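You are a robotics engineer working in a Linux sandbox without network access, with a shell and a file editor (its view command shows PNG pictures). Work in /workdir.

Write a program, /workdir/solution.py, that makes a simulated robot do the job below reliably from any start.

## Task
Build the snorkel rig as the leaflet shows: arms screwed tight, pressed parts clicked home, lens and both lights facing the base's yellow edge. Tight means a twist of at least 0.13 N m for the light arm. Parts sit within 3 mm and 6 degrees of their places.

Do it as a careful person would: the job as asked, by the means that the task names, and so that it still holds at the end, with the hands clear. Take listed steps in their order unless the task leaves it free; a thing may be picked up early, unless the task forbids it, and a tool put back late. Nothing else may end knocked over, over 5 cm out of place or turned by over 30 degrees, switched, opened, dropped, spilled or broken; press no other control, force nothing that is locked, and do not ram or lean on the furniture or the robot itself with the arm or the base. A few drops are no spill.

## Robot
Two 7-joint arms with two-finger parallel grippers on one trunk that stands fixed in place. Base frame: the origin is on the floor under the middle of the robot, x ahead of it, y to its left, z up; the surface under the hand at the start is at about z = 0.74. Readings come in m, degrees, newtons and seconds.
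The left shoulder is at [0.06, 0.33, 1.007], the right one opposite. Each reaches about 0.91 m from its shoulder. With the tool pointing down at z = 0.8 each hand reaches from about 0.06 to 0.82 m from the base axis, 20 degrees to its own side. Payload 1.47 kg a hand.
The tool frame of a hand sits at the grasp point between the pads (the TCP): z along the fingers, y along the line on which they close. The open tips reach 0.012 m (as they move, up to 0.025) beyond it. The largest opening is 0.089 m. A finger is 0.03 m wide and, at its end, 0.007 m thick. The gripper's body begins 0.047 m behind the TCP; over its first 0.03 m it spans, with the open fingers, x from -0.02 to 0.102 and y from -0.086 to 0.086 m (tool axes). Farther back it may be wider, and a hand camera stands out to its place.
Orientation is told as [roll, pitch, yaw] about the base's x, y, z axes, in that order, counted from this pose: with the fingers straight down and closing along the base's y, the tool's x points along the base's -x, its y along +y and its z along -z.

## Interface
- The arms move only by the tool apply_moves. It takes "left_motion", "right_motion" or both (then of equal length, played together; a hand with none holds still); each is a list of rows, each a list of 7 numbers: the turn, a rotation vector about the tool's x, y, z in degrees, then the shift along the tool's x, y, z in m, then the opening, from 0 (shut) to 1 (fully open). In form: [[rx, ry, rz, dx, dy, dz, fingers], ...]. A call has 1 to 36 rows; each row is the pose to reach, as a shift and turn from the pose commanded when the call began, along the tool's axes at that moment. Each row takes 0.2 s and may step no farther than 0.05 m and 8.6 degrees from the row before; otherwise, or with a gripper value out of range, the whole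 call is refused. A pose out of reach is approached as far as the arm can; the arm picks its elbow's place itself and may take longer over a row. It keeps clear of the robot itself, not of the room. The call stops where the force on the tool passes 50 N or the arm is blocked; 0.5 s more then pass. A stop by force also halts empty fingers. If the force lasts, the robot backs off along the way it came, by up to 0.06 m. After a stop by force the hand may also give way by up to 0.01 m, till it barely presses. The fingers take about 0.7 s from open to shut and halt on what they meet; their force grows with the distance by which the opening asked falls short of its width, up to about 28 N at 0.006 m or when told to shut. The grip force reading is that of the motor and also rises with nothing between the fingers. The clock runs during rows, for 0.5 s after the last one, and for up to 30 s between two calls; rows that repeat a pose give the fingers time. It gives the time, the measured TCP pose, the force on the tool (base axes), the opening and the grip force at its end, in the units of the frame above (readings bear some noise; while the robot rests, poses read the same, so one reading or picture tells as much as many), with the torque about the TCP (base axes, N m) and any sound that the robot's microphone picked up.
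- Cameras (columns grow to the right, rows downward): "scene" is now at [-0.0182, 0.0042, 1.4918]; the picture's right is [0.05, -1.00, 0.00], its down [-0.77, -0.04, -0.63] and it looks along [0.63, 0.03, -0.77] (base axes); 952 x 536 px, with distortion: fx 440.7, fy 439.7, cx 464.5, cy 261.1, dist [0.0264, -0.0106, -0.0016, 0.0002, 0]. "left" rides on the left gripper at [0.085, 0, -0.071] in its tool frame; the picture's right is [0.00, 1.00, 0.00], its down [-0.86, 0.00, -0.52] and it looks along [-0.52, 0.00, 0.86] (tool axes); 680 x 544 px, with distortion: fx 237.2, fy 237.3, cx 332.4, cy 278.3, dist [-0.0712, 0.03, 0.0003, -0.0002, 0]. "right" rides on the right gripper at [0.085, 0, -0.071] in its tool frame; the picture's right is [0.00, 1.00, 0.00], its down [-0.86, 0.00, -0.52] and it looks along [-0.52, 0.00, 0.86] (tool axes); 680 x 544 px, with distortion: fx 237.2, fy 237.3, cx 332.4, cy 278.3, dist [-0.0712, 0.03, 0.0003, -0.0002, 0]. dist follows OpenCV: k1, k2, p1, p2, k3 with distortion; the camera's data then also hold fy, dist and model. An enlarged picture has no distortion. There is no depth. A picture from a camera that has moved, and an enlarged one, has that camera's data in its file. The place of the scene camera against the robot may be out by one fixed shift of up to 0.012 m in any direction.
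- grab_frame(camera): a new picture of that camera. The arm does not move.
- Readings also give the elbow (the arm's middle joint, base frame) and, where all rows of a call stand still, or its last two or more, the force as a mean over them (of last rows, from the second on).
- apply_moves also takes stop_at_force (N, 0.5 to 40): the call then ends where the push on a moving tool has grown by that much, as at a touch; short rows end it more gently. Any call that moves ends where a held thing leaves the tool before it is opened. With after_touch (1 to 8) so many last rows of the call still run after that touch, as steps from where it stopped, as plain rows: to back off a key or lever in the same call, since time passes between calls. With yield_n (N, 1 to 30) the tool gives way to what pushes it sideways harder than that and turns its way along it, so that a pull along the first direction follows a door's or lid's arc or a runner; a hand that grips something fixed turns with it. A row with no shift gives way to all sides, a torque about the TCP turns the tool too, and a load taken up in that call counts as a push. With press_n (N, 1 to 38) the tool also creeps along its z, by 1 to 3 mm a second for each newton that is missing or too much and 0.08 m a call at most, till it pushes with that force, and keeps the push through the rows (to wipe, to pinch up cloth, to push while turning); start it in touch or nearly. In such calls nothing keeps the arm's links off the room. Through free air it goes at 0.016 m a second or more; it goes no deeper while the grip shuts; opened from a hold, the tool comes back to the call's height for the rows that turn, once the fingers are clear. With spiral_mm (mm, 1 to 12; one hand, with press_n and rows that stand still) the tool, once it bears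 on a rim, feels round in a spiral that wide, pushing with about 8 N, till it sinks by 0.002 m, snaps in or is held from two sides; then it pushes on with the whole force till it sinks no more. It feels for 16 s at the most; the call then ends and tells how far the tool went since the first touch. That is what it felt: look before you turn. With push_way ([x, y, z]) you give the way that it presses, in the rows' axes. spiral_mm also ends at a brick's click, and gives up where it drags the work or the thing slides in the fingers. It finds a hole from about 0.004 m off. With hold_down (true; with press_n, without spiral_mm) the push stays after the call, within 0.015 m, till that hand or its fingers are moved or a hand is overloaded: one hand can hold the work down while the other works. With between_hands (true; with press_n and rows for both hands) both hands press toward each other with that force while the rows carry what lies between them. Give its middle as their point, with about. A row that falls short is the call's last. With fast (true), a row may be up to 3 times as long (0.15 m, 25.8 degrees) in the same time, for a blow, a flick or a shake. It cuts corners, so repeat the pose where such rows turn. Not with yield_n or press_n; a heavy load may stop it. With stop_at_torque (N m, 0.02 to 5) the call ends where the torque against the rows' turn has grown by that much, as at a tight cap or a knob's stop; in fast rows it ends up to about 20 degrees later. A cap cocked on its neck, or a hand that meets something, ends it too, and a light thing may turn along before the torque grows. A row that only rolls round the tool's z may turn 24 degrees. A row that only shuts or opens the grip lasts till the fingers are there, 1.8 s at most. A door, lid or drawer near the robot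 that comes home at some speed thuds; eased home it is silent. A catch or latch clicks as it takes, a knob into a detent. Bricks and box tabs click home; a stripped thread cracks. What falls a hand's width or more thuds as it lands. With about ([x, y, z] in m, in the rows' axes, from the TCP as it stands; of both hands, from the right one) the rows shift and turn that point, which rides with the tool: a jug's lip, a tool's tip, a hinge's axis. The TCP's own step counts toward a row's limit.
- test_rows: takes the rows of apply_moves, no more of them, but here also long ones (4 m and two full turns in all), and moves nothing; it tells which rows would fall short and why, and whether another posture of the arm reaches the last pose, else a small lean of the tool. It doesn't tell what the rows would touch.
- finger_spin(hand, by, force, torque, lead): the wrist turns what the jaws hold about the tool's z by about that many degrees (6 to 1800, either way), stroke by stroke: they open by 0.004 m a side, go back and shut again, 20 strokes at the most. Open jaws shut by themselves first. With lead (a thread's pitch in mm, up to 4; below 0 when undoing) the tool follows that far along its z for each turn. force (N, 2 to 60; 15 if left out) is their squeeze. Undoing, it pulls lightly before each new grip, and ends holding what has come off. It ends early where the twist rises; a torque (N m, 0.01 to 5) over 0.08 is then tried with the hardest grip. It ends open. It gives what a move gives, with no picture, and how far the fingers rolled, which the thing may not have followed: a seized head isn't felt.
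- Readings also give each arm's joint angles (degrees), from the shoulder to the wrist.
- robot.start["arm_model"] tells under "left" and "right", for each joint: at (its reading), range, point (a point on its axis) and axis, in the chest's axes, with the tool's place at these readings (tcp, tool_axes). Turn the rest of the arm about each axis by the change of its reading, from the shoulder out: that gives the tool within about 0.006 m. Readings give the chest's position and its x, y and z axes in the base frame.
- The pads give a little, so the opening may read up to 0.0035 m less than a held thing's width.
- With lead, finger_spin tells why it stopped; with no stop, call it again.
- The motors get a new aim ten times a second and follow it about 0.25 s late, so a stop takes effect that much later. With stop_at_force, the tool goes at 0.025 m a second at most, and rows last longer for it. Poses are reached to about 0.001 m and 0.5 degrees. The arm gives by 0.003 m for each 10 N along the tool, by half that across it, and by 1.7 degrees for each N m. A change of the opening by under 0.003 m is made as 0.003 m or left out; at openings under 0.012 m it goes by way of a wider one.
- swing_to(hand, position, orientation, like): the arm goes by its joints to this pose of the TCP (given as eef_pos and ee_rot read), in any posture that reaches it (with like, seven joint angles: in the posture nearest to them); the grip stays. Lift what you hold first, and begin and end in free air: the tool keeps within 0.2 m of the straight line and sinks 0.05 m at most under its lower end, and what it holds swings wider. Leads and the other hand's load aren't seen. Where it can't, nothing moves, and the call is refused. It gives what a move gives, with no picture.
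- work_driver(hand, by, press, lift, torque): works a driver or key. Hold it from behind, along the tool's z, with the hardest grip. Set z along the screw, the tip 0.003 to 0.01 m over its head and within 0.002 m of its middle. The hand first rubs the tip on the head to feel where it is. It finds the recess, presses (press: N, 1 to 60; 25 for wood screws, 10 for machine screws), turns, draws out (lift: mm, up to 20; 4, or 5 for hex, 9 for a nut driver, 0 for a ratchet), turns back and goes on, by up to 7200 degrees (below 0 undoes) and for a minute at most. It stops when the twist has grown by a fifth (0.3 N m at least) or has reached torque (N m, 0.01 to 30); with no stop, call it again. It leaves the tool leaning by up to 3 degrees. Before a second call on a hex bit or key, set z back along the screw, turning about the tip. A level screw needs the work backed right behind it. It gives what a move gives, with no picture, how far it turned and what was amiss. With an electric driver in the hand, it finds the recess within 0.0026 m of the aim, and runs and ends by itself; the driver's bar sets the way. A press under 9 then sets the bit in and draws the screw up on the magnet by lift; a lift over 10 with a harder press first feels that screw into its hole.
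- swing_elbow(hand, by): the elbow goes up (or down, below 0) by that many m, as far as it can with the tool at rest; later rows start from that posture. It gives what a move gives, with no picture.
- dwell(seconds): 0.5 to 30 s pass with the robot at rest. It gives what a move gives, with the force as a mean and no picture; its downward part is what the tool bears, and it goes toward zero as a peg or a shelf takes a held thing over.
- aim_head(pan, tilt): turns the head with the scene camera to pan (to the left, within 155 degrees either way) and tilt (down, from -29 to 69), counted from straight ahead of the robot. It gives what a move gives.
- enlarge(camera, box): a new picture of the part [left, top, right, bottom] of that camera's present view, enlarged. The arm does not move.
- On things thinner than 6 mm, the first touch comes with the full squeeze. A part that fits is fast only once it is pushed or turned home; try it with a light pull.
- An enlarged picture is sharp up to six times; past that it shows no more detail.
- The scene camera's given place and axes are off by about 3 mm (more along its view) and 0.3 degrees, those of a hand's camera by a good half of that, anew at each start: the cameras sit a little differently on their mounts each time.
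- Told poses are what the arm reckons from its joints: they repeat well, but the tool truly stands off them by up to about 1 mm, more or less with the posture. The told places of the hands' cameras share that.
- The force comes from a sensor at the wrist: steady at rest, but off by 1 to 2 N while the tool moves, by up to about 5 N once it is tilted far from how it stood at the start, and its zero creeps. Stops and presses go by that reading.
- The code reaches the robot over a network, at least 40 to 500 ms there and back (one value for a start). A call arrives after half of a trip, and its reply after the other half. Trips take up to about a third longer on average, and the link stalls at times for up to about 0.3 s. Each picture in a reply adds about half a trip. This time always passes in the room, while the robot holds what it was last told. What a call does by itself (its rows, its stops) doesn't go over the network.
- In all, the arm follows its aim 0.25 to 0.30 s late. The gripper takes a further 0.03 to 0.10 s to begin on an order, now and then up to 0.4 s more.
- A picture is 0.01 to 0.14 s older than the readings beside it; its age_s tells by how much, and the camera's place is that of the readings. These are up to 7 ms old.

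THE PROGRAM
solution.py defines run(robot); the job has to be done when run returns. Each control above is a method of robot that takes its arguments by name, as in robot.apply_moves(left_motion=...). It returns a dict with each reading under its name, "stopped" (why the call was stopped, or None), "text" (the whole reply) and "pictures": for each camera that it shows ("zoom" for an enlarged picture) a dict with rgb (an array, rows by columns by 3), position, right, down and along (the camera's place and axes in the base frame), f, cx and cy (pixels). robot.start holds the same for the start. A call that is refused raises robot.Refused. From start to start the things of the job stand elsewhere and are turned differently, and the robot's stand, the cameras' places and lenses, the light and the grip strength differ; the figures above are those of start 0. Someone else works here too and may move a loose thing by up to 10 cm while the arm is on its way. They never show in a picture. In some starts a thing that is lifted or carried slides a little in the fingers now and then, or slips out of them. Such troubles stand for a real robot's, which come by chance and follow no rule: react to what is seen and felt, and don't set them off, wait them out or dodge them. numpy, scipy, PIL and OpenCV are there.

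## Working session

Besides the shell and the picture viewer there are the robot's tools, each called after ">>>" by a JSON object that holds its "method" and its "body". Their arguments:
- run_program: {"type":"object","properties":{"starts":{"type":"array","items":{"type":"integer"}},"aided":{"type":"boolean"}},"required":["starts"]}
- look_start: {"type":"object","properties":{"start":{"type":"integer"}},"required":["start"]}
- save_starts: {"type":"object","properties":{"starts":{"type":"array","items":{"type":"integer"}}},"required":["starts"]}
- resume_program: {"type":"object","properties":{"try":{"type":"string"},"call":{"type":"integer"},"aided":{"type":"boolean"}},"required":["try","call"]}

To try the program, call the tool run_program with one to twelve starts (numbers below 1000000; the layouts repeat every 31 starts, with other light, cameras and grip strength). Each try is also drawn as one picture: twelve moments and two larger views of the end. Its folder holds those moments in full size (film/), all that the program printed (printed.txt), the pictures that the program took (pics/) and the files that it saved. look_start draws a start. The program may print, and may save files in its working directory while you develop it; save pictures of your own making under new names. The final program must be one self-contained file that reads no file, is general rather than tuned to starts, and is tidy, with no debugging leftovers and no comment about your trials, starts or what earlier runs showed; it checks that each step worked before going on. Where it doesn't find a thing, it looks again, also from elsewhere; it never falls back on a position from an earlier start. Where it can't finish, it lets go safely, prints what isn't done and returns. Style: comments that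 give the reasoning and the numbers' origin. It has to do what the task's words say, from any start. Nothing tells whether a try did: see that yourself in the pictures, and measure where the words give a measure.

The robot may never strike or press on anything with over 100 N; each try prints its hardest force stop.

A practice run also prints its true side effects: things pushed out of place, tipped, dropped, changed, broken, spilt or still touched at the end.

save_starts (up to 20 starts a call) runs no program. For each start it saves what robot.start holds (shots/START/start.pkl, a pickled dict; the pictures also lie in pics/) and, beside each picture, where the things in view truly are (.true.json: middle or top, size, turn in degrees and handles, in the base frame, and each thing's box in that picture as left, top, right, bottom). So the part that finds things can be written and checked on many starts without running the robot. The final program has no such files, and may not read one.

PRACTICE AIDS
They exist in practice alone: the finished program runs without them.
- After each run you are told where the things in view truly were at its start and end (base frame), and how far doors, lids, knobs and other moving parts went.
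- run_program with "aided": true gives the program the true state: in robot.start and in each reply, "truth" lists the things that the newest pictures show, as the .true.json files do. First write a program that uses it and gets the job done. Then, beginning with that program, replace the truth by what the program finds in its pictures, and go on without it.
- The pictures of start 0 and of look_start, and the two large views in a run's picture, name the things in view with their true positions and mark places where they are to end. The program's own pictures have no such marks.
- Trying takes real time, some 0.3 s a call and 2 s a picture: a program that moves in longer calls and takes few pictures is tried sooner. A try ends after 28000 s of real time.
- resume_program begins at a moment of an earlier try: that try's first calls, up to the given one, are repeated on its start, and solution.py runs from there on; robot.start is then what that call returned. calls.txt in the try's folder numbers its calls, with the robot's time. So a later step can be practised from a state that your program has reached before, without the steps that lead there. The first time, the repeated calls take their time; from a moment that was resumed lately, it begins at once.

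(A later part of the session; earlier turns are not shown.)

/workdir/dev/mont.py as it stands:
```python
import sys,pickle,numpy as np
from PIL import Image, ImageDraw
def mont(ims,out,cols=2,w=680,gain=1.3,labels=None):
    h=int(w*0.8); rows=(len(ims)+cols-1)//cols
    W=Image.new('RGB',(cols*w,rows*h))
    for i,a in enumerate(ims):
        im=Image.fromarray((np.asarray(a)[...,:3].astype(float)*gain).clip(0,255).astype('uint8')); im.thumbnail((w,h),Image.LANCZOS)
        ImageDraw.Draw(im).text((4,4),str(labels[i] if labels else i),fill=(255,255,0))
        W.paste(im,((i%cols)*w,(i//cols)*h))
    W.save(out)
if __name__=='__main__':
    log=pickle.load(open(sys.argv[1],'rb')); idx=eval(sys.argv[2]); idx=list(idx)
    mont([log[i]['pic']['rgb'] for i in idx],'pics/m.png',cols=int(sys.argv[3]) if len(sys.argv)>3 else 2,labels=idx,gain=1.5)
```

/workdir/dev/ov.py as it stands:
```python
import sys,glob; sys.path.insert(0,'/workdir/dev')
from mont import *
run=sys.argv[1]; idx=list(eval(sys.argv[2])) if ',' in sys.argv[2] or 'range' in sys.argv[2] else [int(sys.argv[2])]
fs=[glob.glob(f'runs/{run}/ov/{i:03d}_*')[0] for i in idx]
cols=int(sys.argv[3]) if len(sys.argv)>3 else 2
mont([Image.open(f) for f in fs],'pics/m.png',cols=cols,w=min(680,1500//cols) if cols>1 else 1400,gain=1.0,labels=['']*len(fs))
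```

```bash
cd /workdir; grep -l "FORCED" runs/031_*/log.txt; grep -h -A14 "FORCED" runs/031_*/log.txt | grep -v "^\[[0-9a-z ]*\] go\|   apply" | cut -c1-170 | head -90
```

```text
runs/031_start103/log.txt
runs/031_start108/log.txt
runs/031_start110/log.txt
runs/031_start111/log.txt
runs/031_start55/log.txt
[62s c20] FORCED SKEW housing 20
[74s c24] inspect housing r [ 688.5 -188.9  739.4]y125.3l0.2 d[-3.4 -1.4 -0.6]r[ 0.2 -0.2  1.1] 0.85 n1  #3
[79s c27] inspect housing r  d[-0.2  0.3  0.9]r[ 0.   0.2 -0. ] 0.82 n2  #4
[90s c33] hold housing w40.5 d[-1.1  0.   2.7]r[-0.6 -0.   1.4] [0.54 0.67]   #5
[102s c41] inspect housing r [306.   16.7 739.1]y-124.2l0.1 d[ 0.6  0.3 -0.9]r[-0.  -0.1 -4.2] 0.85 n1  #6
[102s c41] route housing  1.0s l10(1.4)d8w38 l10(1.4)d8w38
[114s c48] inspect housing l [305.4  17.2 739.5]y-124.3l0.2 d[-0.5  0.6 -0.5]r[-0.1  0.2 -0.1] 0.77 n2  #7
[118s c51] inspect housing l  d[-0.1  0.3 -1.1]r[ 0.1 -0.1 -0.4] 0.77 n3  #8
[130s c59] hold housing w38.1 d[-0.1  0.   1.9]r[0.  0.6 0.2] [0.67 0.76]   #9
[130s c59] rig d[-2.3  0.3 -0.5]r[ 0.1  0.1 -0.5] met0.89/7   #10
[130s c59] mouth base d[-0.2 -0.2  0. ]r[-0. -0.  0.] met0.93 #11
--
[234s c121] FORCED SKEW lid 20
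[243s c125] inspect lid r [ 476.2 -215.4  740.8]y-122.2l0.5 d[-3.4  0.9  0.8]r[-0.4  0.3 -0. ] 0.92 n1  #25
[247s c128] inspect lid r  d[ 0.3 -0.2  0.2]r[ 0.1 -0.6 -0.1] 0.91 n2  #26
[256s c134] hold lid w45.1 d[ 1.1 -0.1  1.3]r[ 0.1  0.1 -0.5] [0.81 0.9 ]   #27
[265s c141] inspect lid r [ 520.1 -319.4  738.9]y179.9l0.1 d[ 0.1  0.6 -1.1]r[ 0.  -0.1 -0.1] 0.94 n1  #28
[265s c141] route lid  0.3s r0(0.5)d16w45 r0(0.5)d16w45
[266s c144] inspect lid r [ 520.5 -319.7  739. ]y-179.6l0.3 d[ 0.4 -0.3 -1. ]r[ 0.1 -0.2  0.5] 0.92 n2  #29
[270s c147] inspect lid r  d[1.5 0.2 1.1]r[ 0.2  1.  -0.3] 0.87 n3  #30
[279s c155] hold lid w44.9 d[-0.3 -0.2 -0.2]r[ 0.5 -0.2  0.3] [0.93]   #31
[279s c155] rig d[ 1.4 -0.2  0.9]r[-0.  -0.  -0.3] met0.73/7   #32
[279s c155] mouth housing d[ 0.   0.7 -0.3]r[-0.   0.1 -0.2] met0.77 #33
--
[1094s c494] FORCED SKEW light 20
[1100s c498] inspect light l [317.8 224.8 750.8]y-139.8l80.1 d[-0.1 -0.1 -0.6]r[0.  0.1 0. ] 0.86 n2  #116
[1104s c501] inspect light l  d[-0.3  0.5 -0.1]r[-0.1 -0.1 -0.2] 0.9 n3  #117
[1112s c507] hold light w66.9 d[-0.1 -0.   2.1]r[-0.1  0.   0.5] [0.55 0.66]   #118
[1123s c515] inspect light l [313.2 161.6 750.8]y-49.9l80.1 d[-1.  -1.2 -0.6]r[  0.   -0.1 -19.6] 0.92 n1  #119
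[1123s c515] route light  0.3s r40(2.5)d16w62 r40(2.8)d16w62
[1131s c519] UNREACH right hand would fall short: row 16, 17, 18 (row 16: the arm would meet the other arm; short by 0.015 m and 1.0 degrees; no clear posture reaches the
[1131s c519] NOGO r [263 221 816]y130l[-30 -26] 8s q[-101   85  144  114  -56  134   70] at [ 320 -530 1099]y140l[0 0] 
[1131s c519] ROUTE light  0.9s l0(0.4)d22w62 l0(0.4)d22w62 l40(1.4)d16w62 l40(2.4)d16w62
[1136s c522] inspect light l [312.5 161.6 750.3]y-50.4l80.0 d[-0.8 -0.  -1.1]r[ 0.1 -0.1 -0.1] 0.9 n2  #120
[1139s c525] inspect light l  d[ 0.1 -0.2  0.6]r[-0.2  0.2  0.1] 0.8 n3  #121
[1150s c528] ROUTE light held 0.8s l0(0.4)d22w62 l40(1.4)d16w62 l40(2.4)d16w62
--
[63s c22] FORCED SKEW housing 20
[76s c27] inspect housing r [ 747.5 -516.2  738.8]y10.5l0.2 d[ 3.8  1.9 -1.2]r[ 0.2 -0.1 -0.5] 0.9 n1  #3
[81s c30] inspect housing r  d[-0.   0.   0.8]r[-0.2  0.1  0. ] 0.75 n2  #4
[91s c36] NOGO r [390 255 828]y-120l[ 17 -10] 4s q[-66  65  86  86 -60  69 -16] at [ 705 -445  938]y-146l[ 10 -16] the housing slipped out of the hand
[91s c36] TROUBLE the housing slipped out of the hand
[91s c36] ===== housing [ 0.  0. 11.] cpu59
[94s c42] SEEK far 2s housing:0.79 [ 728. -515.  740.]y24.1l0.0  #5
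[94s c42] STUDY housing
[102s c46] inspect housing r [ 733.5 -513.6  739.7]y22.6l0.2 d[ 5.2  1.4 -0.3]r[-0.1 -0.2 -1.5] 0.81 n1  #6
[108s c49] inspect housing r [ 733.8 -513.8  740.6]y22.4l0.3 d[ 0.3 -0.4  0.8]r[ 0.3  0.  -0.1] 0.83 n2  #7
[108s c49] route housing  0.8s r10(1.8)d6w38 r10(2.3)d6w38
--
[233s c124] FORCED SKEW lid 20
[240s c128] inspect lid r [ 519.5 -310.3  740.9]y-118.7l0.4 d[1.3 0.3 0.9]r[-0.4  0.1  0.2] 0.93 n1  #26
[244s c131] LOW inspect lid r  d[ 0.2 -7.9 -0.9]r[ 0.5  0.1 50.4] 0.2 n1  #27
[258s c135] TROUBLE the jaws missed the lid
[258s c135] ===== lid [ 0.   0.  47.2] cpu92
[262s c141] SEEK far 0s lid:0.92 [ 551.3 -387.4  740.1]y61.7l0.1 moved83  #28
[262s c141] HEADING d[0. 0. 0.]r[0. 0. 0.] [0.47 0.51] 
[262s c141] STUDY lid
[270s c145] inspect lid r [ 552.9 -387.   740.3]y62.3l0.1 d[1.6 0.4 0.2]r[-0.1  0.1  0.5] 0.89 n1  #29
[274s c148] inspect lid r [ 553.4 -386.5  741.2]y62.4l0.3 d[0.5 0.5 1. ]r[ 0.3 -0.   0.1] 0.87 n2  #30
[274s c148] ROUTE lid  3.3s r40(2.8)d16w45 r40(1.3)d16w45
[274s c148] FORCED SKEW lid 20
[282s c152] inspect lid r [ 553.6 -386.3  741.1]y62.5l0.6 d[0.2 0.2 1.1]r[ 0.5 -0.3  0.1] 0.84 n3  #31
[286s c155] inspect lid r  d[-0.  -0.2 -0.2]r[-0.5  0.1 -0.2] 0.84 n3  #32
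[302s c161] NEAR r wrist off 39 gap 175 [390 243 800]y-120l[ 35 -20] [   4   62   62  106 -111   33   69]
[302s c162] SLID hold lid w44.8 d[-0.4 -0.   3.7]r[0.1 0.1 0. ] [0.62 0.85]   #33
[303s c165] hold lid w44.8 d[ 1.2  0.3 -0.4]r[ 0.3 -0.   0.1] [0.84 0.87]   #34
[311s c171] inspect lid r [399.7 261.  740.2]y-120.1l0.2 d[-0.2  1.   0.2]r[ 0.   0.2 -0.1] 0.88 n1  #35
[311s c171] route lid  0.2s r10(0.6)d16w45 r10(0.9)d16w45
[313s c174] inspect lid r [399.9 260.7 740.6]y-120.4l0.2 d[ 0.1 -0.2  0.6]r[-0.2  0.1 -0.3] 0.88 n2  #36
[317s c177] inspect lid r  d[ 0.  -0.1  0.3]r[-0.4  0.1  0. ] 0.89 n3  #37
--
[67s c20] FORCED SKEW housing 20
[80s c24] inspect housing r [ 860.7 -322.2  739.7]y140.7l0.1 d[ 1.1 -1.3 -0.4]r[-0.1 -0.   0.7] 0.91 n1  #3
[85s c27] inspect housing r  d[0.1 0.8 0.3]r[ 0.2 -0.1 -0.1] 0.81 n2  #4
[98s c32] NEAR r wrist off 32 gap 187 [396 262 824]y-120l[ 35 -20] [  12   54   55  102 -101   26   67]
[98s c33] hold housing w41.6 d[0.1 0.3 0.1]r[ 0.1 -0.   0.1] [0.4  0.48]   #5
[102s c34] NEAR r wrist off 33 gap 184 [395 261 818]y-120l[ 35 -20] [  12   55   55  101 -102   26   68]
[110s c39] NEAR r wrist off 31 gap 214 [380 234 839]y-120l[ 35 -20] [   7   48   56  109 -101   25   71]
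[110s c40] inspect housing r [408.5 277.  739.7]y-130.4l0.4 d[ 3.7  1.3 -0.3]r[ -0.3   0.2 -10.4] 0.76 n1  #6
[110s c40] route housing  1.0s r10(1.2)d8w38 r10(1.3)d8w38
[114s c43] inspect housing r [408.6 277.  739.7]y-130.4l0.5 d[ 0.1 -0.  -0.3]r[-0.3  0.3 -0. ] 0.79 n2  #7
[119s c46] inspect housing r  d[ 0.1 -0.   0.3]r[-0.1 -0.1 -0.2] 0.8 n3  #8
--
[246s c116] FORCED SKEW lid 20
[253s c120] inspect lid r [ 612.1 -209.8  740. ]y52.9l0.4 d[-0.9  1.2 -0. ]r[-0.4  0.2 -0.6] 0.94 n1  #25
[258s c123] inspect lid r  d[-0.3 -0.5  0.4]r[ 0.  -0.2 -0.3] 0.9 n2  #26
[268s c129] hold lid w44.8 d[ 1.6 -0.1  1.7]r[ 0.   0.1 -0.3] [0.58 0.89]   #27
[277s c135] inspect lid r [360.2 180.7 738.9]y59.9l0.1 d[ 0.2  0.7 -1.1]r[-0.   0.  -0.1] 0.95 n1  #28
[277s c135] route lid  0.2s r0(0.5)d16w45 r0(0.5)d16w45
[279s c138] inspect lid r [361.3 182.2 740.2]y-120.0l0.4 d[1.2 1.5 0.2]r[-0.3  0.2  0.1] 0.93 n2  #29
```

```bash
cd /workdir; awk '/===== light/{n++} n>=1' runs/031_start108/log.txt | cut -c1-190
```

```text
[1086s c519] ===== light [-100.     0.   207.5] cpu251
[1090s c521] route light  0.3s r40(1.4)d16w62 r40(2.5)d16w62
[1096s c524] go r [439 -65 816]y162l[-12 -38] 6s 
[1096s c525] inspect light r [514.4 -89.  750.8]y-17.5l80.1 d[ 1.2 -0.1 -0.6]r[-0.1 -0.  -0.4] 0.9 n1  #120
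[1102s c528] inspect light r  d[-0.   0.1  0.1]r[ 0.1 -0.   0.1] 0.91 n2  #121
[1115s c533] go r [ 581   26 1021]y87l[40 -2] 7s 
[1115s c536] hold light w61.9 d[0.4 0.  0.3]r[ 0.  -0.  -0.1] [0.93]   #122
[1115s c536] rig d[ 1.3  0.8 -0.4]r[ 0.3 -0.1  0.1] met0.75/7   #123
[1115s c536] mouth arm d[-0.7  0.5 -0.3]r[ 0. -0. -0.] met0.83 #124
[1122s c538]    apply r  d[0.1 0.8 0.5] F[-0.1, -0.8, -0.2] Tz0.01 w61.9 FORCE 
[1123s c539]    apply r  d[0.1 0.7 0.5] F[-0.2, -0.8, 1.9] Tz0.0 w61.9  
[1124s c540]    apply r  d[0.2 0.8 0.4] F[-1.9, -3.2, 5.6] Tz0.02 w61.9  
[1125s c541]    apply r  d[0.3 0.8 0.3] F[-3.4, -4.6, 10.3] Tz0.03 w61.9  
[1126s c542]    apply r  d[0.2 0.7 0.2] F[-3.0, -5.1, 14.5] Tz0.04 w61.9  
[1127s c543]    apply r  d[0.2 0.7 0.1] F[-3.9, -5.8, 17.5] Tz0.04 w61.9  
[1128s c544]    apply r  d[ 0.4  0.5 -1.1] F[-3.6, -6.4, 20.1] Tz-0.01 w61.9  {'heard': 'snap'}
[1129s c545]    apply r  d[ 0.3  0.4 -1.1] F[1.0, -0.3, 11.7] Tz-0.05 w61.9  
[1133s c548] verify light seated d[ 0.2 -0.9 -1. ]r[ 0.1  0.  -0.2] [0.95 0.95 1.  ]   #125
[1133s c548] ===== light [100.    0.  207.5] cpu261
[1136s c550] ROUTE light  0.8s l16(0.7)d16w62 l0(0.6)d16w62 r40(1.3)d16w62 r40(2.4)d16w62
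[1143s c553] go l [498 258 864]y171l[0 0] 6s 
[1143s c554] inspect light l [525.2 261.4 749.6]y174.4l59.2 d[ 4.1  1.4 -4.3]r[ 13.8 -19.7   7.9] 0.9 n1  #126
[1143s c554] ROUTE light  1.6s r23(1.4)d16w62 r10(0.6)d16w62 r40(1.3)d16w62 r40(2.4)d16w62
[1159s c558] go r [515 232 834]y-35l[  9 -22] 16s 
[1159s c559] inspect light r [525.5 261.3 750.3]y174.5l59.0 d[ 0.3 -0.   0.8]r[ 0.  -0.3 -0. ] 0.82 n2  #127
[1170s c562] inspect light r  d[-0.5 -0.8 -0.2]r[ 0.4 -0.2 -0.1] 0.82 n3  #128
[1190s c565] ROUTE light held 0.7s r10(0.6)d16w62 r40(1.3)d16w62 r40(2.4)d16w62
[1194s c567] go r [396 192 797]y-120l[ 9 -5] 4s 
[1194s c568] hold light w61.9 d[0.5 0.1 0.2]r[-0.1 -0.2 -0.1] [0.91]   #129
[1202s c574] inspect light r [411.3 220.4 751.1]y59.9l80.1 d[-0.   1.2 -0.3]r[ 0.1 -0.  -0. ] 0.91 n1  #130
[1202s c574] route light  0.2s r40(1.3)d16w62 r40(2.4)d16w62
[1206s c576] NEAR r wrist off 49 gap 206 [372 153 816]y-120l[ 35 -20] [ -17   64   75  125 -117   39   69]
[1206s c576] go r [372 153 816]y-120l[ 35 -20] 4s 
[1206s c577] inspect light r [411.3 220.3 750.8]y61.8l80.1 d[ 0.  -0.2 -0.6]r[-0.1 -0.3  0.4] 0.92 n2  #131
[1207s c578] NEAR r wrist off 51 gap 199 [378 163 800]y-119l[ 35 -20] [ -14   66   72  122 -120   39   69]
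[1210s c580] inspect light r  d[0.1 0.  0.1]r[-0.1 -0.   0.1] 0.92 n3  #132
[1223s c585] go r [ 571 -174 1020]y87l[40 -2] 8s 
[1223s c588] hold light w61.9 d[-0.3  0.1 -0.3]r[ 0.2 -0.   0.1] [0.93]   #133
[1223s c588] rig d[-0.4 -1.  -0.5]r[-0.3  0.  -0.5] met0.70/7   #134
[1223s c588] mouth arm d[ 0.2 -0.9 -0.2]r[0. 0. 0.] met0.83 #135
[1233s c592]    apply r  d[ 0.3  0.9 14.9] F[0.1, -0.4, 0.0] Tz-0.01 w61.9 FORCE 
[1233s c592] PECK
[1234s c593]    apply r  d[ 1.6  1.4 12.6] F[-2.3, -0.7, -0.7] Tz0.03 w61.9  
[1236s c594]    apply r  d[2.  1.3 7.8] F[-2.8, -0.7, 0.1] Tz-0.01 w61.9 FORCE 
[1237s c595]    apply r  d[ 0.9  1.7 12.3] F[-2.2, -2.6, -2.5] Tz0.0 w61.9  
[1239s c596]    apply r  d[1.6 1.7 7.9] F[-2.8, -3.1, -0.6] Tz-0.01 w61.9 FORCE 
[1241s c597]    apply r  d[ 0.4  1.9 12.7] F[1.4, -2.7, -1.8] Tz-0.04 w61.9  
[1243s c598]    apply r  d[0.1 1.7 7.4] F[-0.2, -3.9, 0.2] Tz-0.02 w61.9 FORCE 
[1244s c599]    apply r  d[-1.1  1.5 12.1] F[1.8, 0.2, -2.8] Tz-0.05 w61.9  
[1246s c600]    apply r  d[-0.7  0.9  7.2] F[2.2, -0.8, 0.7] Tz-0.03 w61.9 FORCE 
[1247s c601]    apply r  d[-0.6  1.1 11.7] F[1.8, 2.3, -3.0] Tz-0.04 w61.9  
[1250s c602]    apply r  d[-0.1  0.9  7.2] F[1.0, 1.4, 0.4] Tz-0.03 w61.9 FORCE 
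[1251s c603]    apply r  d[ 0.5  0.7 11.8] F[0.1, 2.8, -3.5] Tz-0.03 w61.9  
[1253s c604]    apply r  d[0.9 0.6 7.3] F[-2.4, 1.9, 0.4] Tz-0.01 w61.9 FORCE 
[1254s c605]    apply r  d[ 2.7  1.4 11.7] F[-2.5, -2.5, -2.0] Tz0.0 w61.9  
[1256s c606]    apply r  d[3.5 1.1 8. ] F[-2.7, -2.5, -0.5] Tz0.02 w61.9 FORCE 
[1257s c607]    apply r  d[ 2.4  1.5 12.5] F[1.6, -4.2, -1.6] Tz-0.03 w61.9  
[1259s c608]    apply r  d[3.7 1.2 7.6] F[-0.3, -0.7, -1.2] Tz-0.01 w61.9 FORCE 
[1260s c609]    apply r  d[ 1.2  0.9 13.2] F[2.0, 0.9, -1.2] Tz-0.04 w61.9  
[1263s c610]    apply r  d[2.3 0.5 7.5] F[2.2, 1.3, -0.6] Tz-0.02 w61.9 FORCE 
[1264s c611]    apply r  d[ 0.1  0.1 11.1] F[1.9, 4.8, -4.0] Tz-0.03 w61.9  
[1266s c612]    apply r  d[ 1.9 -1.3  7.4] F[2.1, 1.7, -1.5] Tz-0.05 w61.9 FORCE 
[1267s c613]    apply r  d[ 2.8 -2.8 12. ] F[0.2, 4.1, -3.1] Tz0.01 w61.9  
[1269s c614]    apply r  d[ 2.8 -3.4  7.4] F[-0.4, 1.6, -0.1] Tz0.0 w61.9 FORCE 
[1270s c615]    apply r  d[ 5.6 -3.  12.2] F[-2.1, 0.0, -2.9] Tz0.0 w61.9  
[1272s c616]    apply r  d[ 5.9 -3.5  7.9] F[-2.6, -0.5, -0.1] Tz0.01 w61.9 FORCE 
[1274s c617]    apply r  d[ 7.2 -2.9 12.3] F[-2.4, -2.3, -2.5] Tz-0.01 w61.9  
[1276s c618]    apply r  d[ 6.9 -2.8  8. ] F[-2.7, -1.1, -0.5] Tz0.01 w61.9 FORCE 
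[1277s c619]    apply r  d[ 7.1 -2.5 12.8] F[0.1, -6.4, -2.2] Tz-0.02 w61.9  
[1278s c620]    apply r  d[ 7.4 -2.8  9.6] F[-0.6, -1.4, -1.6] Tz-0.01 w61.9 FORCE 
[1280s c621]    apply r  d[ 4.4 -2.7 13.2] F[2.1, -0.8, -0.8] Tz-0.04 w61.9  
[1282s c622]    apply r  d[ 5.2 -3.2  7.8] F[2.4, -0.6, 0.4] Tz-0.03 w61.9 FORCE 
[1283s c623]    apply r  d[ 1.  -3.  13.1] F[2.2, 3.3, -1.8] Tz-0.04 w61.9  
[1285s c624]    apply r  d[ 2.7 -3.6  7.9] F[2.3, 0.9, -0.5] Tz-0.02 w61.9 FORCE 
[1286s c625]    apply r  d[ 3.5 -7.2 12.5] F[2.3, 3.4, -2.3] Tz-0.03 w61.9  
[1288s c626]    apply r  d[ 4.  -7.7  7.4] F[1.0, 1.3, -0.3] Tz-0.03 w61.9 FORCE 
[1290s c627]    apply r  d[ 5.2 -7.5 12.1] F[-2.2, 1.6, -1.4] Tz0.0 w61.9  
[1292s c628]    apply r  d[ 6.  -7.7  7.7] F[-2.4, 0.6, 0.1] Tz0.02 w61.9 FORCE 
[1292s c628] STUCK
[1297s c633] TROUBLE the light is caught
[1297s c633] ===== light [100.    0.  207.5] cpu301
[1302s c640] SEEK far 8s base:0.21 kept #136
[1302s c640] SEEK far 4s light:0.31 kept #137
[1302s c640] HEADING d[0. 0. 0.]r[0. 0. 0.] [0.24 0.31] 
[1302s c640] STUDY light
[1326s c643] go r [ 525 -210 1077]y-166l[0 0] 25s 
[1326s c644] inspect light r [ 573.4 -206.2  949.2]y-91.9l0.1 d[ 3.5 -5.5 -6.3]r[ 0.1 -0.   1.9] 0.96 n1  #138
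[1334s c646] go r [ 556 -244 1071]y74l[0 0] 8s 
[1334s c647] inspect light r [ 573.9 -206.2  949.3]y-91.9l0.2 d[0.5 0.  0.2]r[0.2 0.  0. ] 0.91 n2  #139
[1334s c647] route light  0.3s r10(0.4)d30w62 r10(0.5)d30w62
[1342s c650] go r [ 574 -217 1038]y-92l[10  0] 8s 
[1342s c651] inspect light r [ 573.9 -206.1  949.3]y-91.9l0.1 d[-0.  -0.  -0.1]r[ 0.1 -0.1 -0. ] 0.88 n3  #140
[1346s c654] inspect light r  d[-0.2 -0.2  0.2]r[-0.2  0.2  0.2] 0.9 n3  #141
[1352s c659] go r [ 566 -232 1008]y-94l[10 -1] 2s 
[1352s c662] hold light w61.9 d[0.  0.1 0.2]r[ 0.  -0.2  0.8] [0.9]   #142
[1352s c662] rig d[11.  -9.3  0.3]r[ 0.1 -0.2 -3. ] met0.61/23   #143
[1352s c662] mouth arm d[ 0.7 -0.8 -0. ]r[ 0. -0. -0.] met0.84 #144
[1366s c664]    apply r  d[0.1 1.1 9. ] F[-1.2, -1.0, -0.9] Tz0.0 w61.9 FORCE 
[1367s c665]    apply r  d[0.1 1.1 9. ] F[-1.3, -1.0, -1.0] Tz-0.01 w61.9  
[1369s c666]    apply r  d[-0.1  0.9  1.5] F[-0.9, -0.9, 4.3] Tz0.0 w61.9  
[1370s c667]    apply r  d[-0.1  0.9  1.4] F[-1.0, -1.3, 6.0] Tz0.0 w61.9  
[1371s c668]    apply r  d[-0.1  0.9  1.4] F[-1.3, -1.6, 7.6] Tz0.0 w61.9  
[1372s c669]    apply r  d[-0.1  1.   1.2] F[-2.2, -2.5, 12.0] Tz0.0 w61.9  
[1373s c670]    apply r  d[-0.2  1.1  0.3] F[-0.7, -2.8, 15.3] Tz-0.02 w61.9  {'heard': 'snap'}
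[1374s c671]    apply r  d[-0.1  1.1  0.3] F[-0.5, 0.3, 7.2] Tz-0.05 w61.9  
[1378s c674] verify light seated d[ 1.   0.6 -0.2]r[-0.7  1.2  0. ] [0.9 0.9 1. ]   #145
[1382s c675] END cpu337
```

```bash
cd /workdir; awk '/===== level/{n++} n>=1' runs/031_start131/log.txt | head -50 | cut -c1-190; echo; awk '/^\[109[0-9]s/{n++} n>=1' runs/031_start51/log.txt | cut -c1-190 | grep -v "^\[11[1-4]"; echo;  awk '/^\[128[0-9]s/{n++} n>=1' runs/031_start110/log.txt | cut -c1-190
```

```text
[1325s c591] ===== level [  0.   0. 104.] cpu328
[1329s c593] route level  0.8s r10(1.4)d8w26 r10(2.4)d8w26
[1336s c596] go r [ 724 -433  831]y165l[ -3 -10] 6s 
[1336s c597] inspect level r [ 735.1 -432.9  741. ]y165.0l0.1 d[-3.4  3.5  1. ]r[ 0.1  0.1 -0. ] 0.94 n1  #133
[1340s c600] inspect level r  d[-0.2 -0.1 -0.6]r[-0.1 -0.1 -0. ] 0.86 n2  #134
[1357s c605] go r [581 174 904]y-162l[  3 -10] 12s 
[1357s c608] hold level w25.7 d[ 0.   0.  -0.1]r[0.1 0.3 0. ] [0.93]   #135
[1357s c608] rig d[-0.3 -0.8  0.6]r[ 0.   0.3 -0.1] met0.64/7   #136
[1357s c608] mouth bar d[-0.2 -0.1 -0.6]r[ 0.  -0.  -0.1] met0.82 #137
[1365s c610]    apply r  d[-0.   0.8  9.1] F[-0.4, -0.4, 0.7] Tz0.04 w25.7 FORCE 
[1366s c611]    apply r  d[-0.   0.8  9.6] F[-0.5, -0.8, 0.6] Tz0.05 w25.7  
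[1368s c612]    apply r  d[-0.2  0.7  9.1] F[-0.3, -0.7, 0.8] Tz0.04 w25.7 FORCE 
[1372s c613]    apply r {'press_n': 5, 'spiral_mm': 3} d[-0.9  0.1  4. ] F[0.2, 0.2, 1.0] Tz0.04 w25.7 stopped in row 3 (right hand): it sank and bears again, or is held from two sides; the 
[1374s c614]    apply r  d[-0.8  0.3  3.8] F[-0.1, -1.1, 8.4] Tz0.04 w25.7  
[1374s c614] STUCK
[1378s c617] go r [582 173 904]y-162l[ 3 -9] 2s 
[1378s c620] hold level w25.7 d[ 0.4 -0.   0.2]r[ 0.1 -0.6  0. ] [0.89]   #138
[1378s c620] rig d[-0.1  0.7 -0.2]r[0.1 0.2 0.2] met0.66/7   #139
[1378s c620] mouth bar d[-0.1 -0.2 -0.5]r[-0.  -0.  -0.1] met0.85 #140
[1386s c622]    apply r  d[-0.2  0.   4. ] F[-0.6, -0.5, 1.2] Tz0.05 w25.7 FORCE 
[1387s c623]    apply r  d[-0.1  0.   4. ] F[-0.3, -0.7, 1.1] Tz0.05 w25.7  
[1388s c624]    apply r  d[-0.1  0.2  3.8] F[-2.5, -2.7, 8.5] Tz0.05 w25.7  
[1405s c625]    apply r {'press_n': 5, 'spiral_mm': 3} d[-0.7 -2.9  3.9] F[-4.9, -1.1, 4.6] Tz0.06 w25.7  {'the right tool went since the first touch': [-0.0004, -0.0031, 0.0001]}
[1407s c626]    apply r  d[-0.6 -2.9  3.9] F[-3.9, -1.0, 2.9] Tz0.07 w25.7 FORCE 
[1407s c626] STUCK
[1410s c628] TROUBLE the level doesn't go in
[1410s c628] ===== level [  0.   0. 104.] cpu345
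[1416s c631] go r [397  -3 797]y-135l[ 7 -7] 7s 
[1416s c632] SLID hold level w25.7 d[-1.1 -0.   3.8]r[-0.  0. -0.] [0.76 0.88]   #141
[1418s c634] go r [397  -3 801]y-135l[ 7 -7] 2s 
[1418s c635] hold level w25.7 d[-0.  0.  0.]r[-0.   0.1 -0. ] [0.85 0.85]   #142
[1427s c642] inspect level r [400.2   0.2 740.4]y-135.0l0.1 d[0.2 0.2 0.4]r[-0.   0.1 -0. ] 0.83 n1  #143
[1431s c644] STUDY level
[1438s c647] go l [372  28 852]y136l[0 0] 7s 
[1438s c648] inspect level l [401.2   0.8 740.4]y-135.0l0.1 d[ 0.9  0.7 -0. ]r[0. 0. 0.] 0.8 n1  #144
[1449s c652] go r [373  30 852]y-46l[0 0] 11s 
[1449s c653] inspect level r [401.2   0.8 740.6]y-135.0l0.1 d[ 0.  -0.   0.2]r[ 0. -0. -0.] 0.7 n2  #145
[1449s c653] route level  0.5s l0(1.0)d12w26 l0(0.7)d12w26
[1460s c657] go l [401   1 830]y135l[0 0] 11s 
[1460s c658] inspect level l [401.3   0.9 740. ]y135.0l0.0 d[0.1 0.1 0. ]r[ 0. -0. -0.] 0.79 n3  #146
[1465s c661] inspect level l  d[ 0.4 -0.1  0.7]r[0.  0.1 0. ] 0.74 n3  #147
[1476s c666] go l [583 166 901]y168l[0 0] 6s 
[1476s c669] hold level w25.7 d[-1.  -0.  -0.3]r[-0.1  1.  -0. ] [0.87 0.83]   #148
[1476s c669] rig d[-0.5 -2.2  1.3]r[-0.  -0.2 -0. ] met0.68/7   #149
[1476s c669] mouth bar d[ 0.1 -0.1  0. ]r[ 0.   0.  -0.1] met0.87 #150
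[1484s c671]    apply l  d[-0.1 -0.6  6.8] F[-0.1, 0.2, 0.9] Tz-0.01 w25.7 FORCE 
[1485s c672]    apply l  d[ 0.  -0.7  6.9] F[0.0, 0.1, 0.7] Tz-0.02 w25.7  
[1486s c673]    apply l  d[-0.1 -0.6  6.7] F[-0.4, 0.4, 0.6] Tz-0.01 w25.7 FORCE 
[1490s c674]    apply l {'press_n': 5, 'spiral_mm': 3} d[-1.1 -0.6  0.8] F[0.2, 0.0, 1.2] Tz-0.02 w25.7 stopped in row 3 (left hand): it sank and bears again, or is held from two sides; the 
[1491s c675]    apply l  d[-0.7 -0.5  0.7] F[-2.2, 0.3, 5.7] Tz-0.01 w25.7  

[1091s c484] go l [ 358   80 1018]y128l[-40 -31] 6s 
[1091s c487] hold light w62.0 d[0.  0.  0.2]r[ 0.1 -0.1  0.2] [0.74 0.79]   #113
[1091s c487] rig d[-1.5 -1.2  0.4]r[ 0.1 -0.   0.5] met0.66/7   #114
[1091s c487] mouth arm d[-0.5  0.7  0. ]r[ 0. -0. -0.] met0.79 #115
[1100s c489]    apply l  d[ 1.9 -0.1  8.9] F[-0.8, 0.4, -1.3] Tz0.07 w62.0 FORCE 
[1101s c490]    apply l  d[ 1.9 -0.2  9.6] F[-0.6, -0.5, -0.9] Tz0.09 w62.0  
[1103s c491]    apply l  d[1.8 0.1 8.8] F[-1.0, 0.3, -1.3] Tz0.07 w62.0 FORCE 
[1103s c491] PECK
[1104s c492]    apply l  d[ 3.8  0.2 14.3] F[-0.5, -0.7, -1.4] Tz0.1 w62.0  
[1106s c493]    apply l  d[ 3.2 -0.1 10.7] F[-0.8, 0.4, 0.0] Tz0.06 w62.0 FORCE 
[1107s c494]    apply l  d[ 3.1  2.  12.7] F[-0.2, -0.7, -1.1] Tz0.06 w62.0  
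[1109s c495]    apply l  d[1.9 1.3 8.6] F[-1.2, -2.2, -1.0] Tz0.04 w62.0 FORCE 
[1150s c523]    apply l  d[-3.3  1.7 11.3] F[-0.7, -0.4, 0.1] Tz0.09 w62.0 FORCE 
[1151s c524]    apply l  d[-1.1 -1.8 12.7] F[-0.4, -0.5, -0.9] Tz0.06 w62.0  
[1153s c525]    apply l  d[-1.3 -1.4 11.1] F[-0.2, -0.2, 0.1] Tz0.06 w62.0 FORCE 
[1154s c526]    apply l  d[ 2.1 -1.9 13.2] F[-0.4, -1.1, -1.0] Tz0.11 w62.0  
[1156s c527]    apply l  d[ 2.3 -1.8 11.4] F[-0.7, -0.3, -0.4] Tz0.1 w62.0 FORCE 
[1156s c527] STUCK
[1158s c530] go l [ 355   78 1019]y128l[-39 -31] 1s 
[1158s c533] hold light w62.0 d[-0.4 -0.2  0.6]r[ 0.1 -0.   0.1] [0.78 0.79]   #116
[1158s c533] rig d[ 0.4 -1.9 -0. ]r[-0.  -0.  -0.4] met0.68/7   #117
[1158s c533] mouth arm d[-0.5  0.7 -0. ]r[-0. -0.  0.] met0.84 #118
[1167s c535]    apply l  d[0.6 1.5 1.4] F[0.0, -0.9, 0.7] Tz0.12 w62.0 FORCE 
[1168s c536]    apply l  d[0.6 1.5 1.3] F[-0.2, -1.0, 2.6] Tz0.11 w62.0  
[1169s c537]    apply l  d[0.7 1.4 1.2] F[-1.2, 1.6, 6.6] Tz0.12 w62.0  
[1170s c538]    apply l  d[0.8 1.4 1.2] F[-2.2, 3.0, 10.3] Tz0.1 w62.0  
[1171s c539]    apply l  d[0.9 1.4 0.9] F[-5.0, 4.5, 16.1] Tz0.1 w62.0  
[1172s c540]    apply l  d[ 0.9  1.7 -0.2] F[-3.3, 3.6, 17.7] Tz0.08 w62.0  {'heard': 'snap'}
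[1173s c541]    apply l  d[ 0.8  1.8 -0.3] F[3.0, -4.5, 8.8] Tz0.07 w62.0  
[1176s c544] verify light seated d[-0.   1.1  1. ]r[-1.  -0.4  0.5] [0.69 0.7  1.  ]   #119
[1182s c546] END cpu307

[1282s c561] go r [ 483  -87 1020]y87l[40 -2] 8s 
[1282s c564] hold light w62.7 d[ 0.2 -0.1 -0.1]r[ 1.4 -0.2 -0.8] [0.94]   #126
[1282s c564] rig d[0.7 3.  0.5]r[-0.1  0.1 -0. ] met0.72/7   #127
[1282s c564] mouth arm d[-0.1 -1.4 -0.3]r[ 0. -0. -0.] met0.87 #128
[1291s c567]    apply r  d[0.6 0.4 8.8] F[-1.0, -0.5, 0.3] Tz-0.09 w62.1 FORCE 
[1292s c568]    apply r  d[0.5 0.4 9.1] F[-1.1, -0.5, 0.1] Tz-0.09 w62.1  
[1294s c569]    apply r  d[0.3 0.9 8.1] F[-2.1, -0.8, 1.0] Tz-0.1 w62.1 FORCE 
[1295s c570]    apply r  d[0.3 0.9 8.1] F[-2.1, -0.7, 0.5] Tz-0.11 w62.1  
[1296s c571]    apply r  d[0.1 0.7 8. ] F[-2.2, -0.4, 1.0] Tz-0.09 w62.1 FORCE 
[1296s c571] PECK
[1298s c572]    apply r  d[ 2.   0.3 13.3] F[-1.2, -0.3, 0.0] Tz-0.11 w62.1  
[1299s c573]    apply r  d[1.5 0.7 9.3] F[-1.8, -0.7, 0.9] Tz-0.08 w62.1 FORCE 
[1301s c574]    apply r  d[ 1.4  2.2 12.8] F[-1.1, -0.6, 0.2] Tz-0.1 w62.1  
[1303s c575]    apply r  d[1.5 2.3 9.7] F[-1.5, -0.6, 1.6] Tz-0.09 w62.1 FORCE 
[1304s c576]    apply r  d[-0.8  1.9 13.1] F[-1.1, -0.5, 0.0] Tz-0.1 w62.1  
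[1306s c577]    apply r  d[0.  1.9 8.2] F[-1.4, -1.4, 0.6] Tz-0.09 w62.1 FORCE 
[1307s c578]    apply r  d[-1.3  1.  13.4] F[-1.0, -0.4, -0.1] Tz-0.08 w62.1  
[1309s c579]    apply r  d[-1.   0.8  1. ] F[-0.4, -0.2, 1.4] Tz-0.09 w62.1  
[1310s c580]    apply r  d[-0.7  0.8  0.7] F[-2.4, -1.2, 7.0] Tz-0.07 w62.1  
[1312s c581]    apply r  d[-0.9  0.8  0.7] F[-1.2, -0.4, 6.8] Tz-0.08 w62.1  
[1313s c582]    apply r  d[-0.7  0.6  0.2] F[-2.5, -1.2, 9.9] Tz-0.08 w62.1  
[1314s c583]    apply r  d[-0.6  0.6 -0. ] F[-4.7, -3.8, 14.6] Tz-0.06 w62.1  
[1315s c584]    apply r  d[-0.8  0.4 -0.7] F[-4.7, -4.1, 16.4] Tz-0.02 w62.1  {'heard': 'snap'}
[1316s c585]    apply r  d[-1.   0.2 -0.7] F[0.5, 1.5, 6.8] Tz-0.07 w62.1  
[1319s c588] verify light seated d[ 2.6 -1.2 -0.5]r[-0.   0.7  0.6] [0.95 0.95 1.  ]   #129
[1323s c589] END cpu310
```

```bash
cd /workdir; export OMP_NUM_THREADS=1; cat dev/t_hold.py; cat src/25_find.py | sed -n 1,191p
```

```text
exec(open('/workdir/dev/cases.py').read().replace("source('40')","source('50')"))
from types import SimpleNamespace as NS
n=0
for f_ in sorted(sum((glob.glob(f'runs/{r}/cases/*_hold_*.pkl') for r in sys.argv[1:]),[])):
    c=load_case(f_); b=c['bench']; h=c['hand']; thing=b.things[h['held']]; kind=thing.kind; tool=h['aim']; before=c['before']; views=c['views']; n+=1
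    cam=NS(look=lambda *a:views[0],finder=lambda v,m:Finder(v,h['rgb'],m,1.2*MM))
    hand=NS(held=thing,aim=tool,hold=before,camera=cam,opening=h['opening'],width=h['width'],firmness=.02)
    B=Builder.__new__(Builder); B.bench=b; t0=time.time()
    try: r=B.measure_hold(hand,views[1:])
    except Trouble: r='TROUBLE'
    v=views[0].narrowed(h['opening']/h['width']) if kind.soft else views[0]
    s=cam.finder(v,carry(tool@before,kind.shape.middle)).score(kind,tool@hand.hold,b.bodies())[0]
    tr=truth_of(c,kind.name,carry(tool@before,kind.shape.middle)); d=offset_from(hand.hold,before,np.array([0,0,.019]))
    e=(carry(tool@hand.hold,kind.shape.middle)-tr['centre'])*1e3 if tr else np.zeros(3); et=abs(lean_of(tool@hand.hold)-tr['tilt'])%180 if tr else 0
    if r or s<.6 or np.hypot(*e[:2])>2.5 or abs(e[2])>2.5 or 2.5<et<170:
        print(f_[7:-4].replace('/cases','').replace('_start','s').replace('_hold',''),r or '',f"{s:.2f} x{d[3]*1e3:.0f} z{d[5]*1e3:.0f} r{np.degrees(d[1]):.0f}",tr and f"e{np.hypot(*e[:2]):.1f},{e[2]:.0f},{et:.0f}",flush=True)
print(n)
# ----------------------------------------------------------------------------------------------
# Finding things in a picture
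# ----------------------------------------------------------------------------------------------

TABLE_Z = 0.74
EDGE_WAYS = 8
RIVALLED = 0.35  # the most that a pixel counts for one thing where a known other would look the same


def soft_range(values, low, high, softness):
    return np.clip(np.minimum(values - low, high - values) / softness + 1, 0, 1)


def level_grid(x, y, step, z=TABLE_Z):
    return np.stack(np.meshgrid(np.arange(*x, step), np.arange(*y, step), [z], indexing="ij"), -1)[:, :, 0]


def table_colour(view):
    """The table's colour in this camera, from the brighter half of what lies in front of the robot."""
    points = level_grid((0.33, 0.75), (-0.45, 0.45), 0.01).reshape(-1, 3)
    rgb = sample(view.rgb, view.project(points[view.shows(points)])).astype(float)
    rgb = rgb[(rgb[:, 1] > 0.93 * rgb[:, 0]) & (rgb[:, 1] > 1.08 * rgb[:, 2]) & (rgb[:, 1] < 1.2 * rgb[:, 0])]
    return np.median(rgb[rgb[:, 1] >= np.median(rgb[:, 1])], axis=0)


class Finder:
    """Colour and edge maps of one view, and the search for a kind of thing in them."""

    def __init__(self, view, table_rgb, centre, grain=2 * MM):
        """The maps are as coarse as grain at the centre; the edge fit then uses every pixel."""
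        self.view = view
        self.scale = min(1.0, view.metres_per_pixel(centre) / grain)
        self.pixel = view.metres_per_pixel(centre) / self.scale
        rgb = cv2.resize(view.rgb, None, fx=self.scale, fy=self.scale, interpolation=cv2.INTER_AREA)
        rgb = cv2.GaussianBlur(rgb * (TABLE_RGB / table_rgb).astype(np.float32), (0, 0), 0.6)
        self.size = np.array(rgb.shape[1::-1])
        self.glare = soft_range((rgb * table_rgb / TABLE_RGB).min(2), 235, 255, 30).astype(np.float32)

        # The lamps differ in tint and light some places more, so the table's own look is followed from place to place.
        log = np.log(rgb + 6) - np.log(TABLE_RGB + 6).astype(np.float32)
        tint, drift = log - log[..., 1:2], np.zeros(3, np.float32)
        lit = soft_range(log[..., 1], -1.3, 0.45, 0.15)
        for tolerance in (0.09, 0.06, 0.05):
            weight = (lit * np.exp(-(np.linalg.norm(tint - drift, axis=2) / tolerance) ** 2))[..., None]
            box = (2 * int(0.1 / self.pixel) + 1,) * 2
            usual = cv2.blur(log * weight, box) / (cv2.blur(weight, box)[..., None] + 0.08)
            drift = usual - usual[..., 1:2]
        self.table = lit * soft_range(np.linalg.norm(tint - drift, axis=2), 0, 0.045, 0.03)

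        evened = rgb * np.exp(-drift - np.maximum(usual[..., 1:2], 0)) / 255
        hue, saturation, value = cv2.split(cv2.cvtColor(np.clip(evened, 0, 1), cv2.COLOR_RGB2HSV))
        maps = [soft_range(wrapped(hue - h), -spread, spread, 6) * soft_range(saturation, *s, 0.1)
                * soft_range(value, *v, 0.08) * (1 - self.table) for h, spread, s, v in COLOURS.values()]
        self.dull = soft_range(saturation, 0, 0.25, 0.1) * soft_range(value, 0.12, 0.45, 0.08)
        dx, dy = (cv2.Sobel(np.log(rgb + 20), cv2.CV_32F, *way) / 4 for way in ((1, 0), (0, 1)))
        strength = np.sqrt((dx * dx + dy * dy).sum(2)) + 1e-6
        clear = np.clip((strength - 0.06) / 0.15, 0, 1)
        for angle in np.arange(EDGE_WAYS) * np.pi / EDGE_WAYS:
            square = np.linalg.norm(dx * np.cos(angle) + dy * np.sin(angle), axis=2) / strength
            maps.append(cv2.GaussianBlur(clear * square ** 6, (0, 0), 0.8) * 1.2)
        self.maps = np.array(maps, np.float32)

    def place(self, points):
        return (self.view.project(points) + 0.5) * self.scale - 0.5

    def bare(self, points):
        """Which of these points of the table are seen as such."""
        return (sample(self.table, self.place(points)) > 0.5) & self.view.inside(self.view.project(points))

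    def outline(self, things):
        """The pixels that these (shape, pose) pairs cover."""
        mask = np.zeros(self.size[::-1], np.uint8)
        for shape, T in things:
            points = carry(T, shape.rims[:, :3])
            ahead = self.view.depth(points) > 0.02
            uv = np.clip(self.place(points), -3000, 3000).round().astype(np.int32)
            for n in np.unique(shape.rims[ahead, 14]):
                cv2.fillConvexPoly(mask, cv2.convexHull(uv[ahead & (shape.rims[:, 14] == n)]), 1)
        return mask > 0

    def rivals(self, kind, known):
        """The pixels of known things that could be taken for this kind."""
        index, grey = COLOUR_INDEX[kind.colour], COLOURS[kind.colour][1] == 180
        alike = [(shape, T) for shape, T in known if index in shape.colours or shape.top > 0.2
                 or grey and COLOUR_INDEX["wood"] not in shape.colours]
        return self.outline([*alike, *self.view.blockers])

    def table_top(self, rim):
        """The pixels of the table top, short of its rim by some 8 mm."""
        mask = np.zeros(self.size[::-1], np.uint8)
        border = np.vstack([np.linspace(a, b, 40) for a, b in zip(rim, np.roll(rim, 1, 0))])
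        border = np.clip(self.place(np.c_[border, np.full(len(border), TABLE_Z)]), -3000, 3000)
        cv2.fillConvexPoly(mask, cv2.convexHull(border.astype(np.int32)), 1)
        return cv2.erode(mask, np.ones((9, 9))) > 0

    def strays(self, known, rim):
        """For each patch on the table that no known thing explains, largest first, the room that it may fill."""
        explained = cv2.dilate(self.outline([*known, *self.view.blockers]).astype(np.uint8), np.ones((7, 7))) > 0
        odd = ((self.table < 0.5) & self.table_top(rim) & ~explained).astype(np.uint8)
        _, labels = cv2.connectedComponents(cv2.morphologyEx(odd, cv2.MORPH_OPEN, np.ones((5, 5))))
        grid = level_grid(*zip(rim.min(0), rim.max(0)), 6 * MM).reshape(-1, 3)

        def label(points):
            u, v = np.clip(self.place(points).round().astype(int), 0, self.size - 1).T
            return labels[v, u]
        feet = label(grid)
        columns = {n: np.vstack([grid[feet == n] + z * UP for z in np.arange(0, 0.09, 6 * MM)]) for n in set(feet) - {0}}
        return sorted((points[label(points) == n] for n, points in columns.items()), key=len, reverse=True)

    def seeds(self, kind, rivals, rim):
        """Places on the table round which the kind's colour gathers, the likeliest first."""
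        colour = self.maps[COLOUR_INDEX[kind.colour]] * self.table_top(rim) * cv2.erode(np.uint8(~rivals), np.ones((5, 5)))
        density = cv2.GaussianBlur(colour, (0, 0), min(0.3 * kind.shape.radius, 0.04) / self.pixel)
        v, u = np.nonzero((density == cv2.dilate(density, np.ones((15, 15)))) & (density > 0.04))
        uv = (np.c_[u, v][np.argsort(-density[v, u])] + 0.5) / self.scale - 0.5
        places = []
        for place in self.view.on_level(uv, TABLE_Z + kind.shape.middle[2]) if len(uv) else []:
            if all(np.linalg.norm(place - other) > 0.02 for other in places):
                places.append(place)
        return places

    def sweep(self, kind, poses, radius, rivals):
        """Slides each pose over the table by up to radius; gives (score, pose) of each one's best place."""
        maps = np.where(rivals, np.minimum(self.maps, RIVALLED), self.maps)
        step = max(1.5 * self.pixel, radius / 16)
        shifts = level_grid(*[(-step * (radius // step), radius + 1e-6)] * 2, step, 0).reshape(-1, 3)
        shifts = shifts[np.linalg.norm(shifts, axis=1) <= radius]
        results = []
        for T in poses:
            eye = carry(inverse(T), self.view.eye)
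            edge, along, weight, _ = kind.rough.seen_edges(eye)
            skin, colour, facing = kind.rough.seen_skin(eye)
            points = carry(T, np.vstack([skin, edge]))
            uv = self.place(points)
            tangent = self.place(carry(T, edge + along * MM)) - uv[len(skin):]
            way = np.round(np.arctan2(tangent[:, 0], -tangent[:, 1]) * EDGE_WAYS / np.pi).astype(int) % EDGE_WAYS
            layer = np.r_[colour, len(COLOURS) + way]
            weight = weight * np.linalg.norm(tangent, axis=1)
            share = np.r_[0.45 * facing / facing.sum(), 0.55 * weight / weight.sum()]
            # Over so short a slide each sample's place in the picture moves as good as linearly.
            moves = [(self.place(points + way * 0.01) - uv) / 0.01 for way in (X, Y)]
            u, v = (np.clip(uv[:, i] + shifts[:, :1] * moves[0][:, i] + shifts[:, 1:2] * moves[1][:, i] + 0.5,
                            0, self.size[i] - 1).astype(int) for i in (0, 1))
            score = maps[layer, v, u] @ share
            results.append((score.max(), shifted(T, shifts[score.argmax()])))
        return results

    def colours_at(self, points, colours, rivals=None):
        u, v = np.clip(self.place(points).round().astype(int), 0, self.size - 1).T
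        return np.minimum(self.maps[colours, v, u], 1 if rivals is None else np.where(rivals[v, u], RIVALLED, 1))

    def score(self, kind, T, known, rivals=None):
        """How well the picture bears out the kind at this pose (0..1), and how much of it is in sight."""
        skin, colour, facing = kind.rough.seen_skin(carry(inverse(T), self.view.eye))
        skin = carry(T, skin)
        shown = self.view.shows(skin, known)
        points, along, weight, out = self.view.edges_of(kind.shape, T, known)
        if not shown.any() or len(points) < 6:
            return 0.0, 0.0
        in_sight, skin, colour, facing = facing[shown].sum() / facing.sum(), skin[shown], colour[shown], facing[shown]
        # A lamp's glare speaks neither for nor against a face's colour. Nor does a dull grey on glossy black,
        # or on a white side, which the table's green lights up.
        side = skin[:, 2] < carry(T, kind.rough.hull)[:, 2].max() - 3 * MM
        greying = (colour == COLOUR_INDEX["black"]) | side & (colour == COLOUR_INDEX["white"])
        unsure = np.maximum(sample(self.glare, self.place(skin)), greying * sample(self.dull, self.place(skin)))
        right = np.maximum(self.colours_at(skin, colour, rivals), unsure / 2)
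        # Each colour counts by the root of its area, since small marks tell a part's front from its back.
        # So does a red mark that shows where none should be.
        group = np.where(self.colours_at(skin, COLOUR_INDEX["red"]) > 0.9, COLOUR_INDEX["red"], colour)
        filled = np.average(right, weights=facing / np.sqrt(np.bincount(group, facing)[group]))
        tolerance = max(0.8 * MM, 1.5 * self.view.metres_per_pixel(points[0]))
        _, miss, clear = self.view.measure(points, along, 1.5 * tolerance)
        met = np.average((clear > 0) * np.exp(-(miss / tolerance) ** 2), weights=weight)
        # A wrong guess inside a larger patch gives itself away by the colour that runs on past its outline.
        beyond = (points + 2.5 * self.pixel * out)[out.any(1)]
        free = self.view.shows(beyond + 0.2 * unit(beyond - self.view.eye), [(kind.shape, T), *known])
        spill = self.colours_at(beyond[free], COLOUR_INDEX[kind.colour]).sum() / max(len(beyond), 1)
        return np.sqrt(met * filled) * (1 - spill), in_sight

    def rating(self, kind, T, known, rivals=None):
        """The score, marked down where less than half of the thing is in sight."""
        score, in_sight = self.score(kind, T, known, rivals)
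        return score * min(1.0, in_sight / 0.5)

    def search(self, kind, poses, radius, rivals):
        """The three best poses near these that differ by 20 degrees or more."""
        picks = []
        for _, T in sorted(self.sweep(kind, poses, radius, rivals), key=first, reverse=True):
            if len(picks) < 3 and all(angle_between(T, other) > 20 for other in picks):
                picks.append(T)
        return picks
```

```bash
cd /workdir; python3 dev/ov.py 031_start131 135,138,141,142 4
```

```text
(no output)
```

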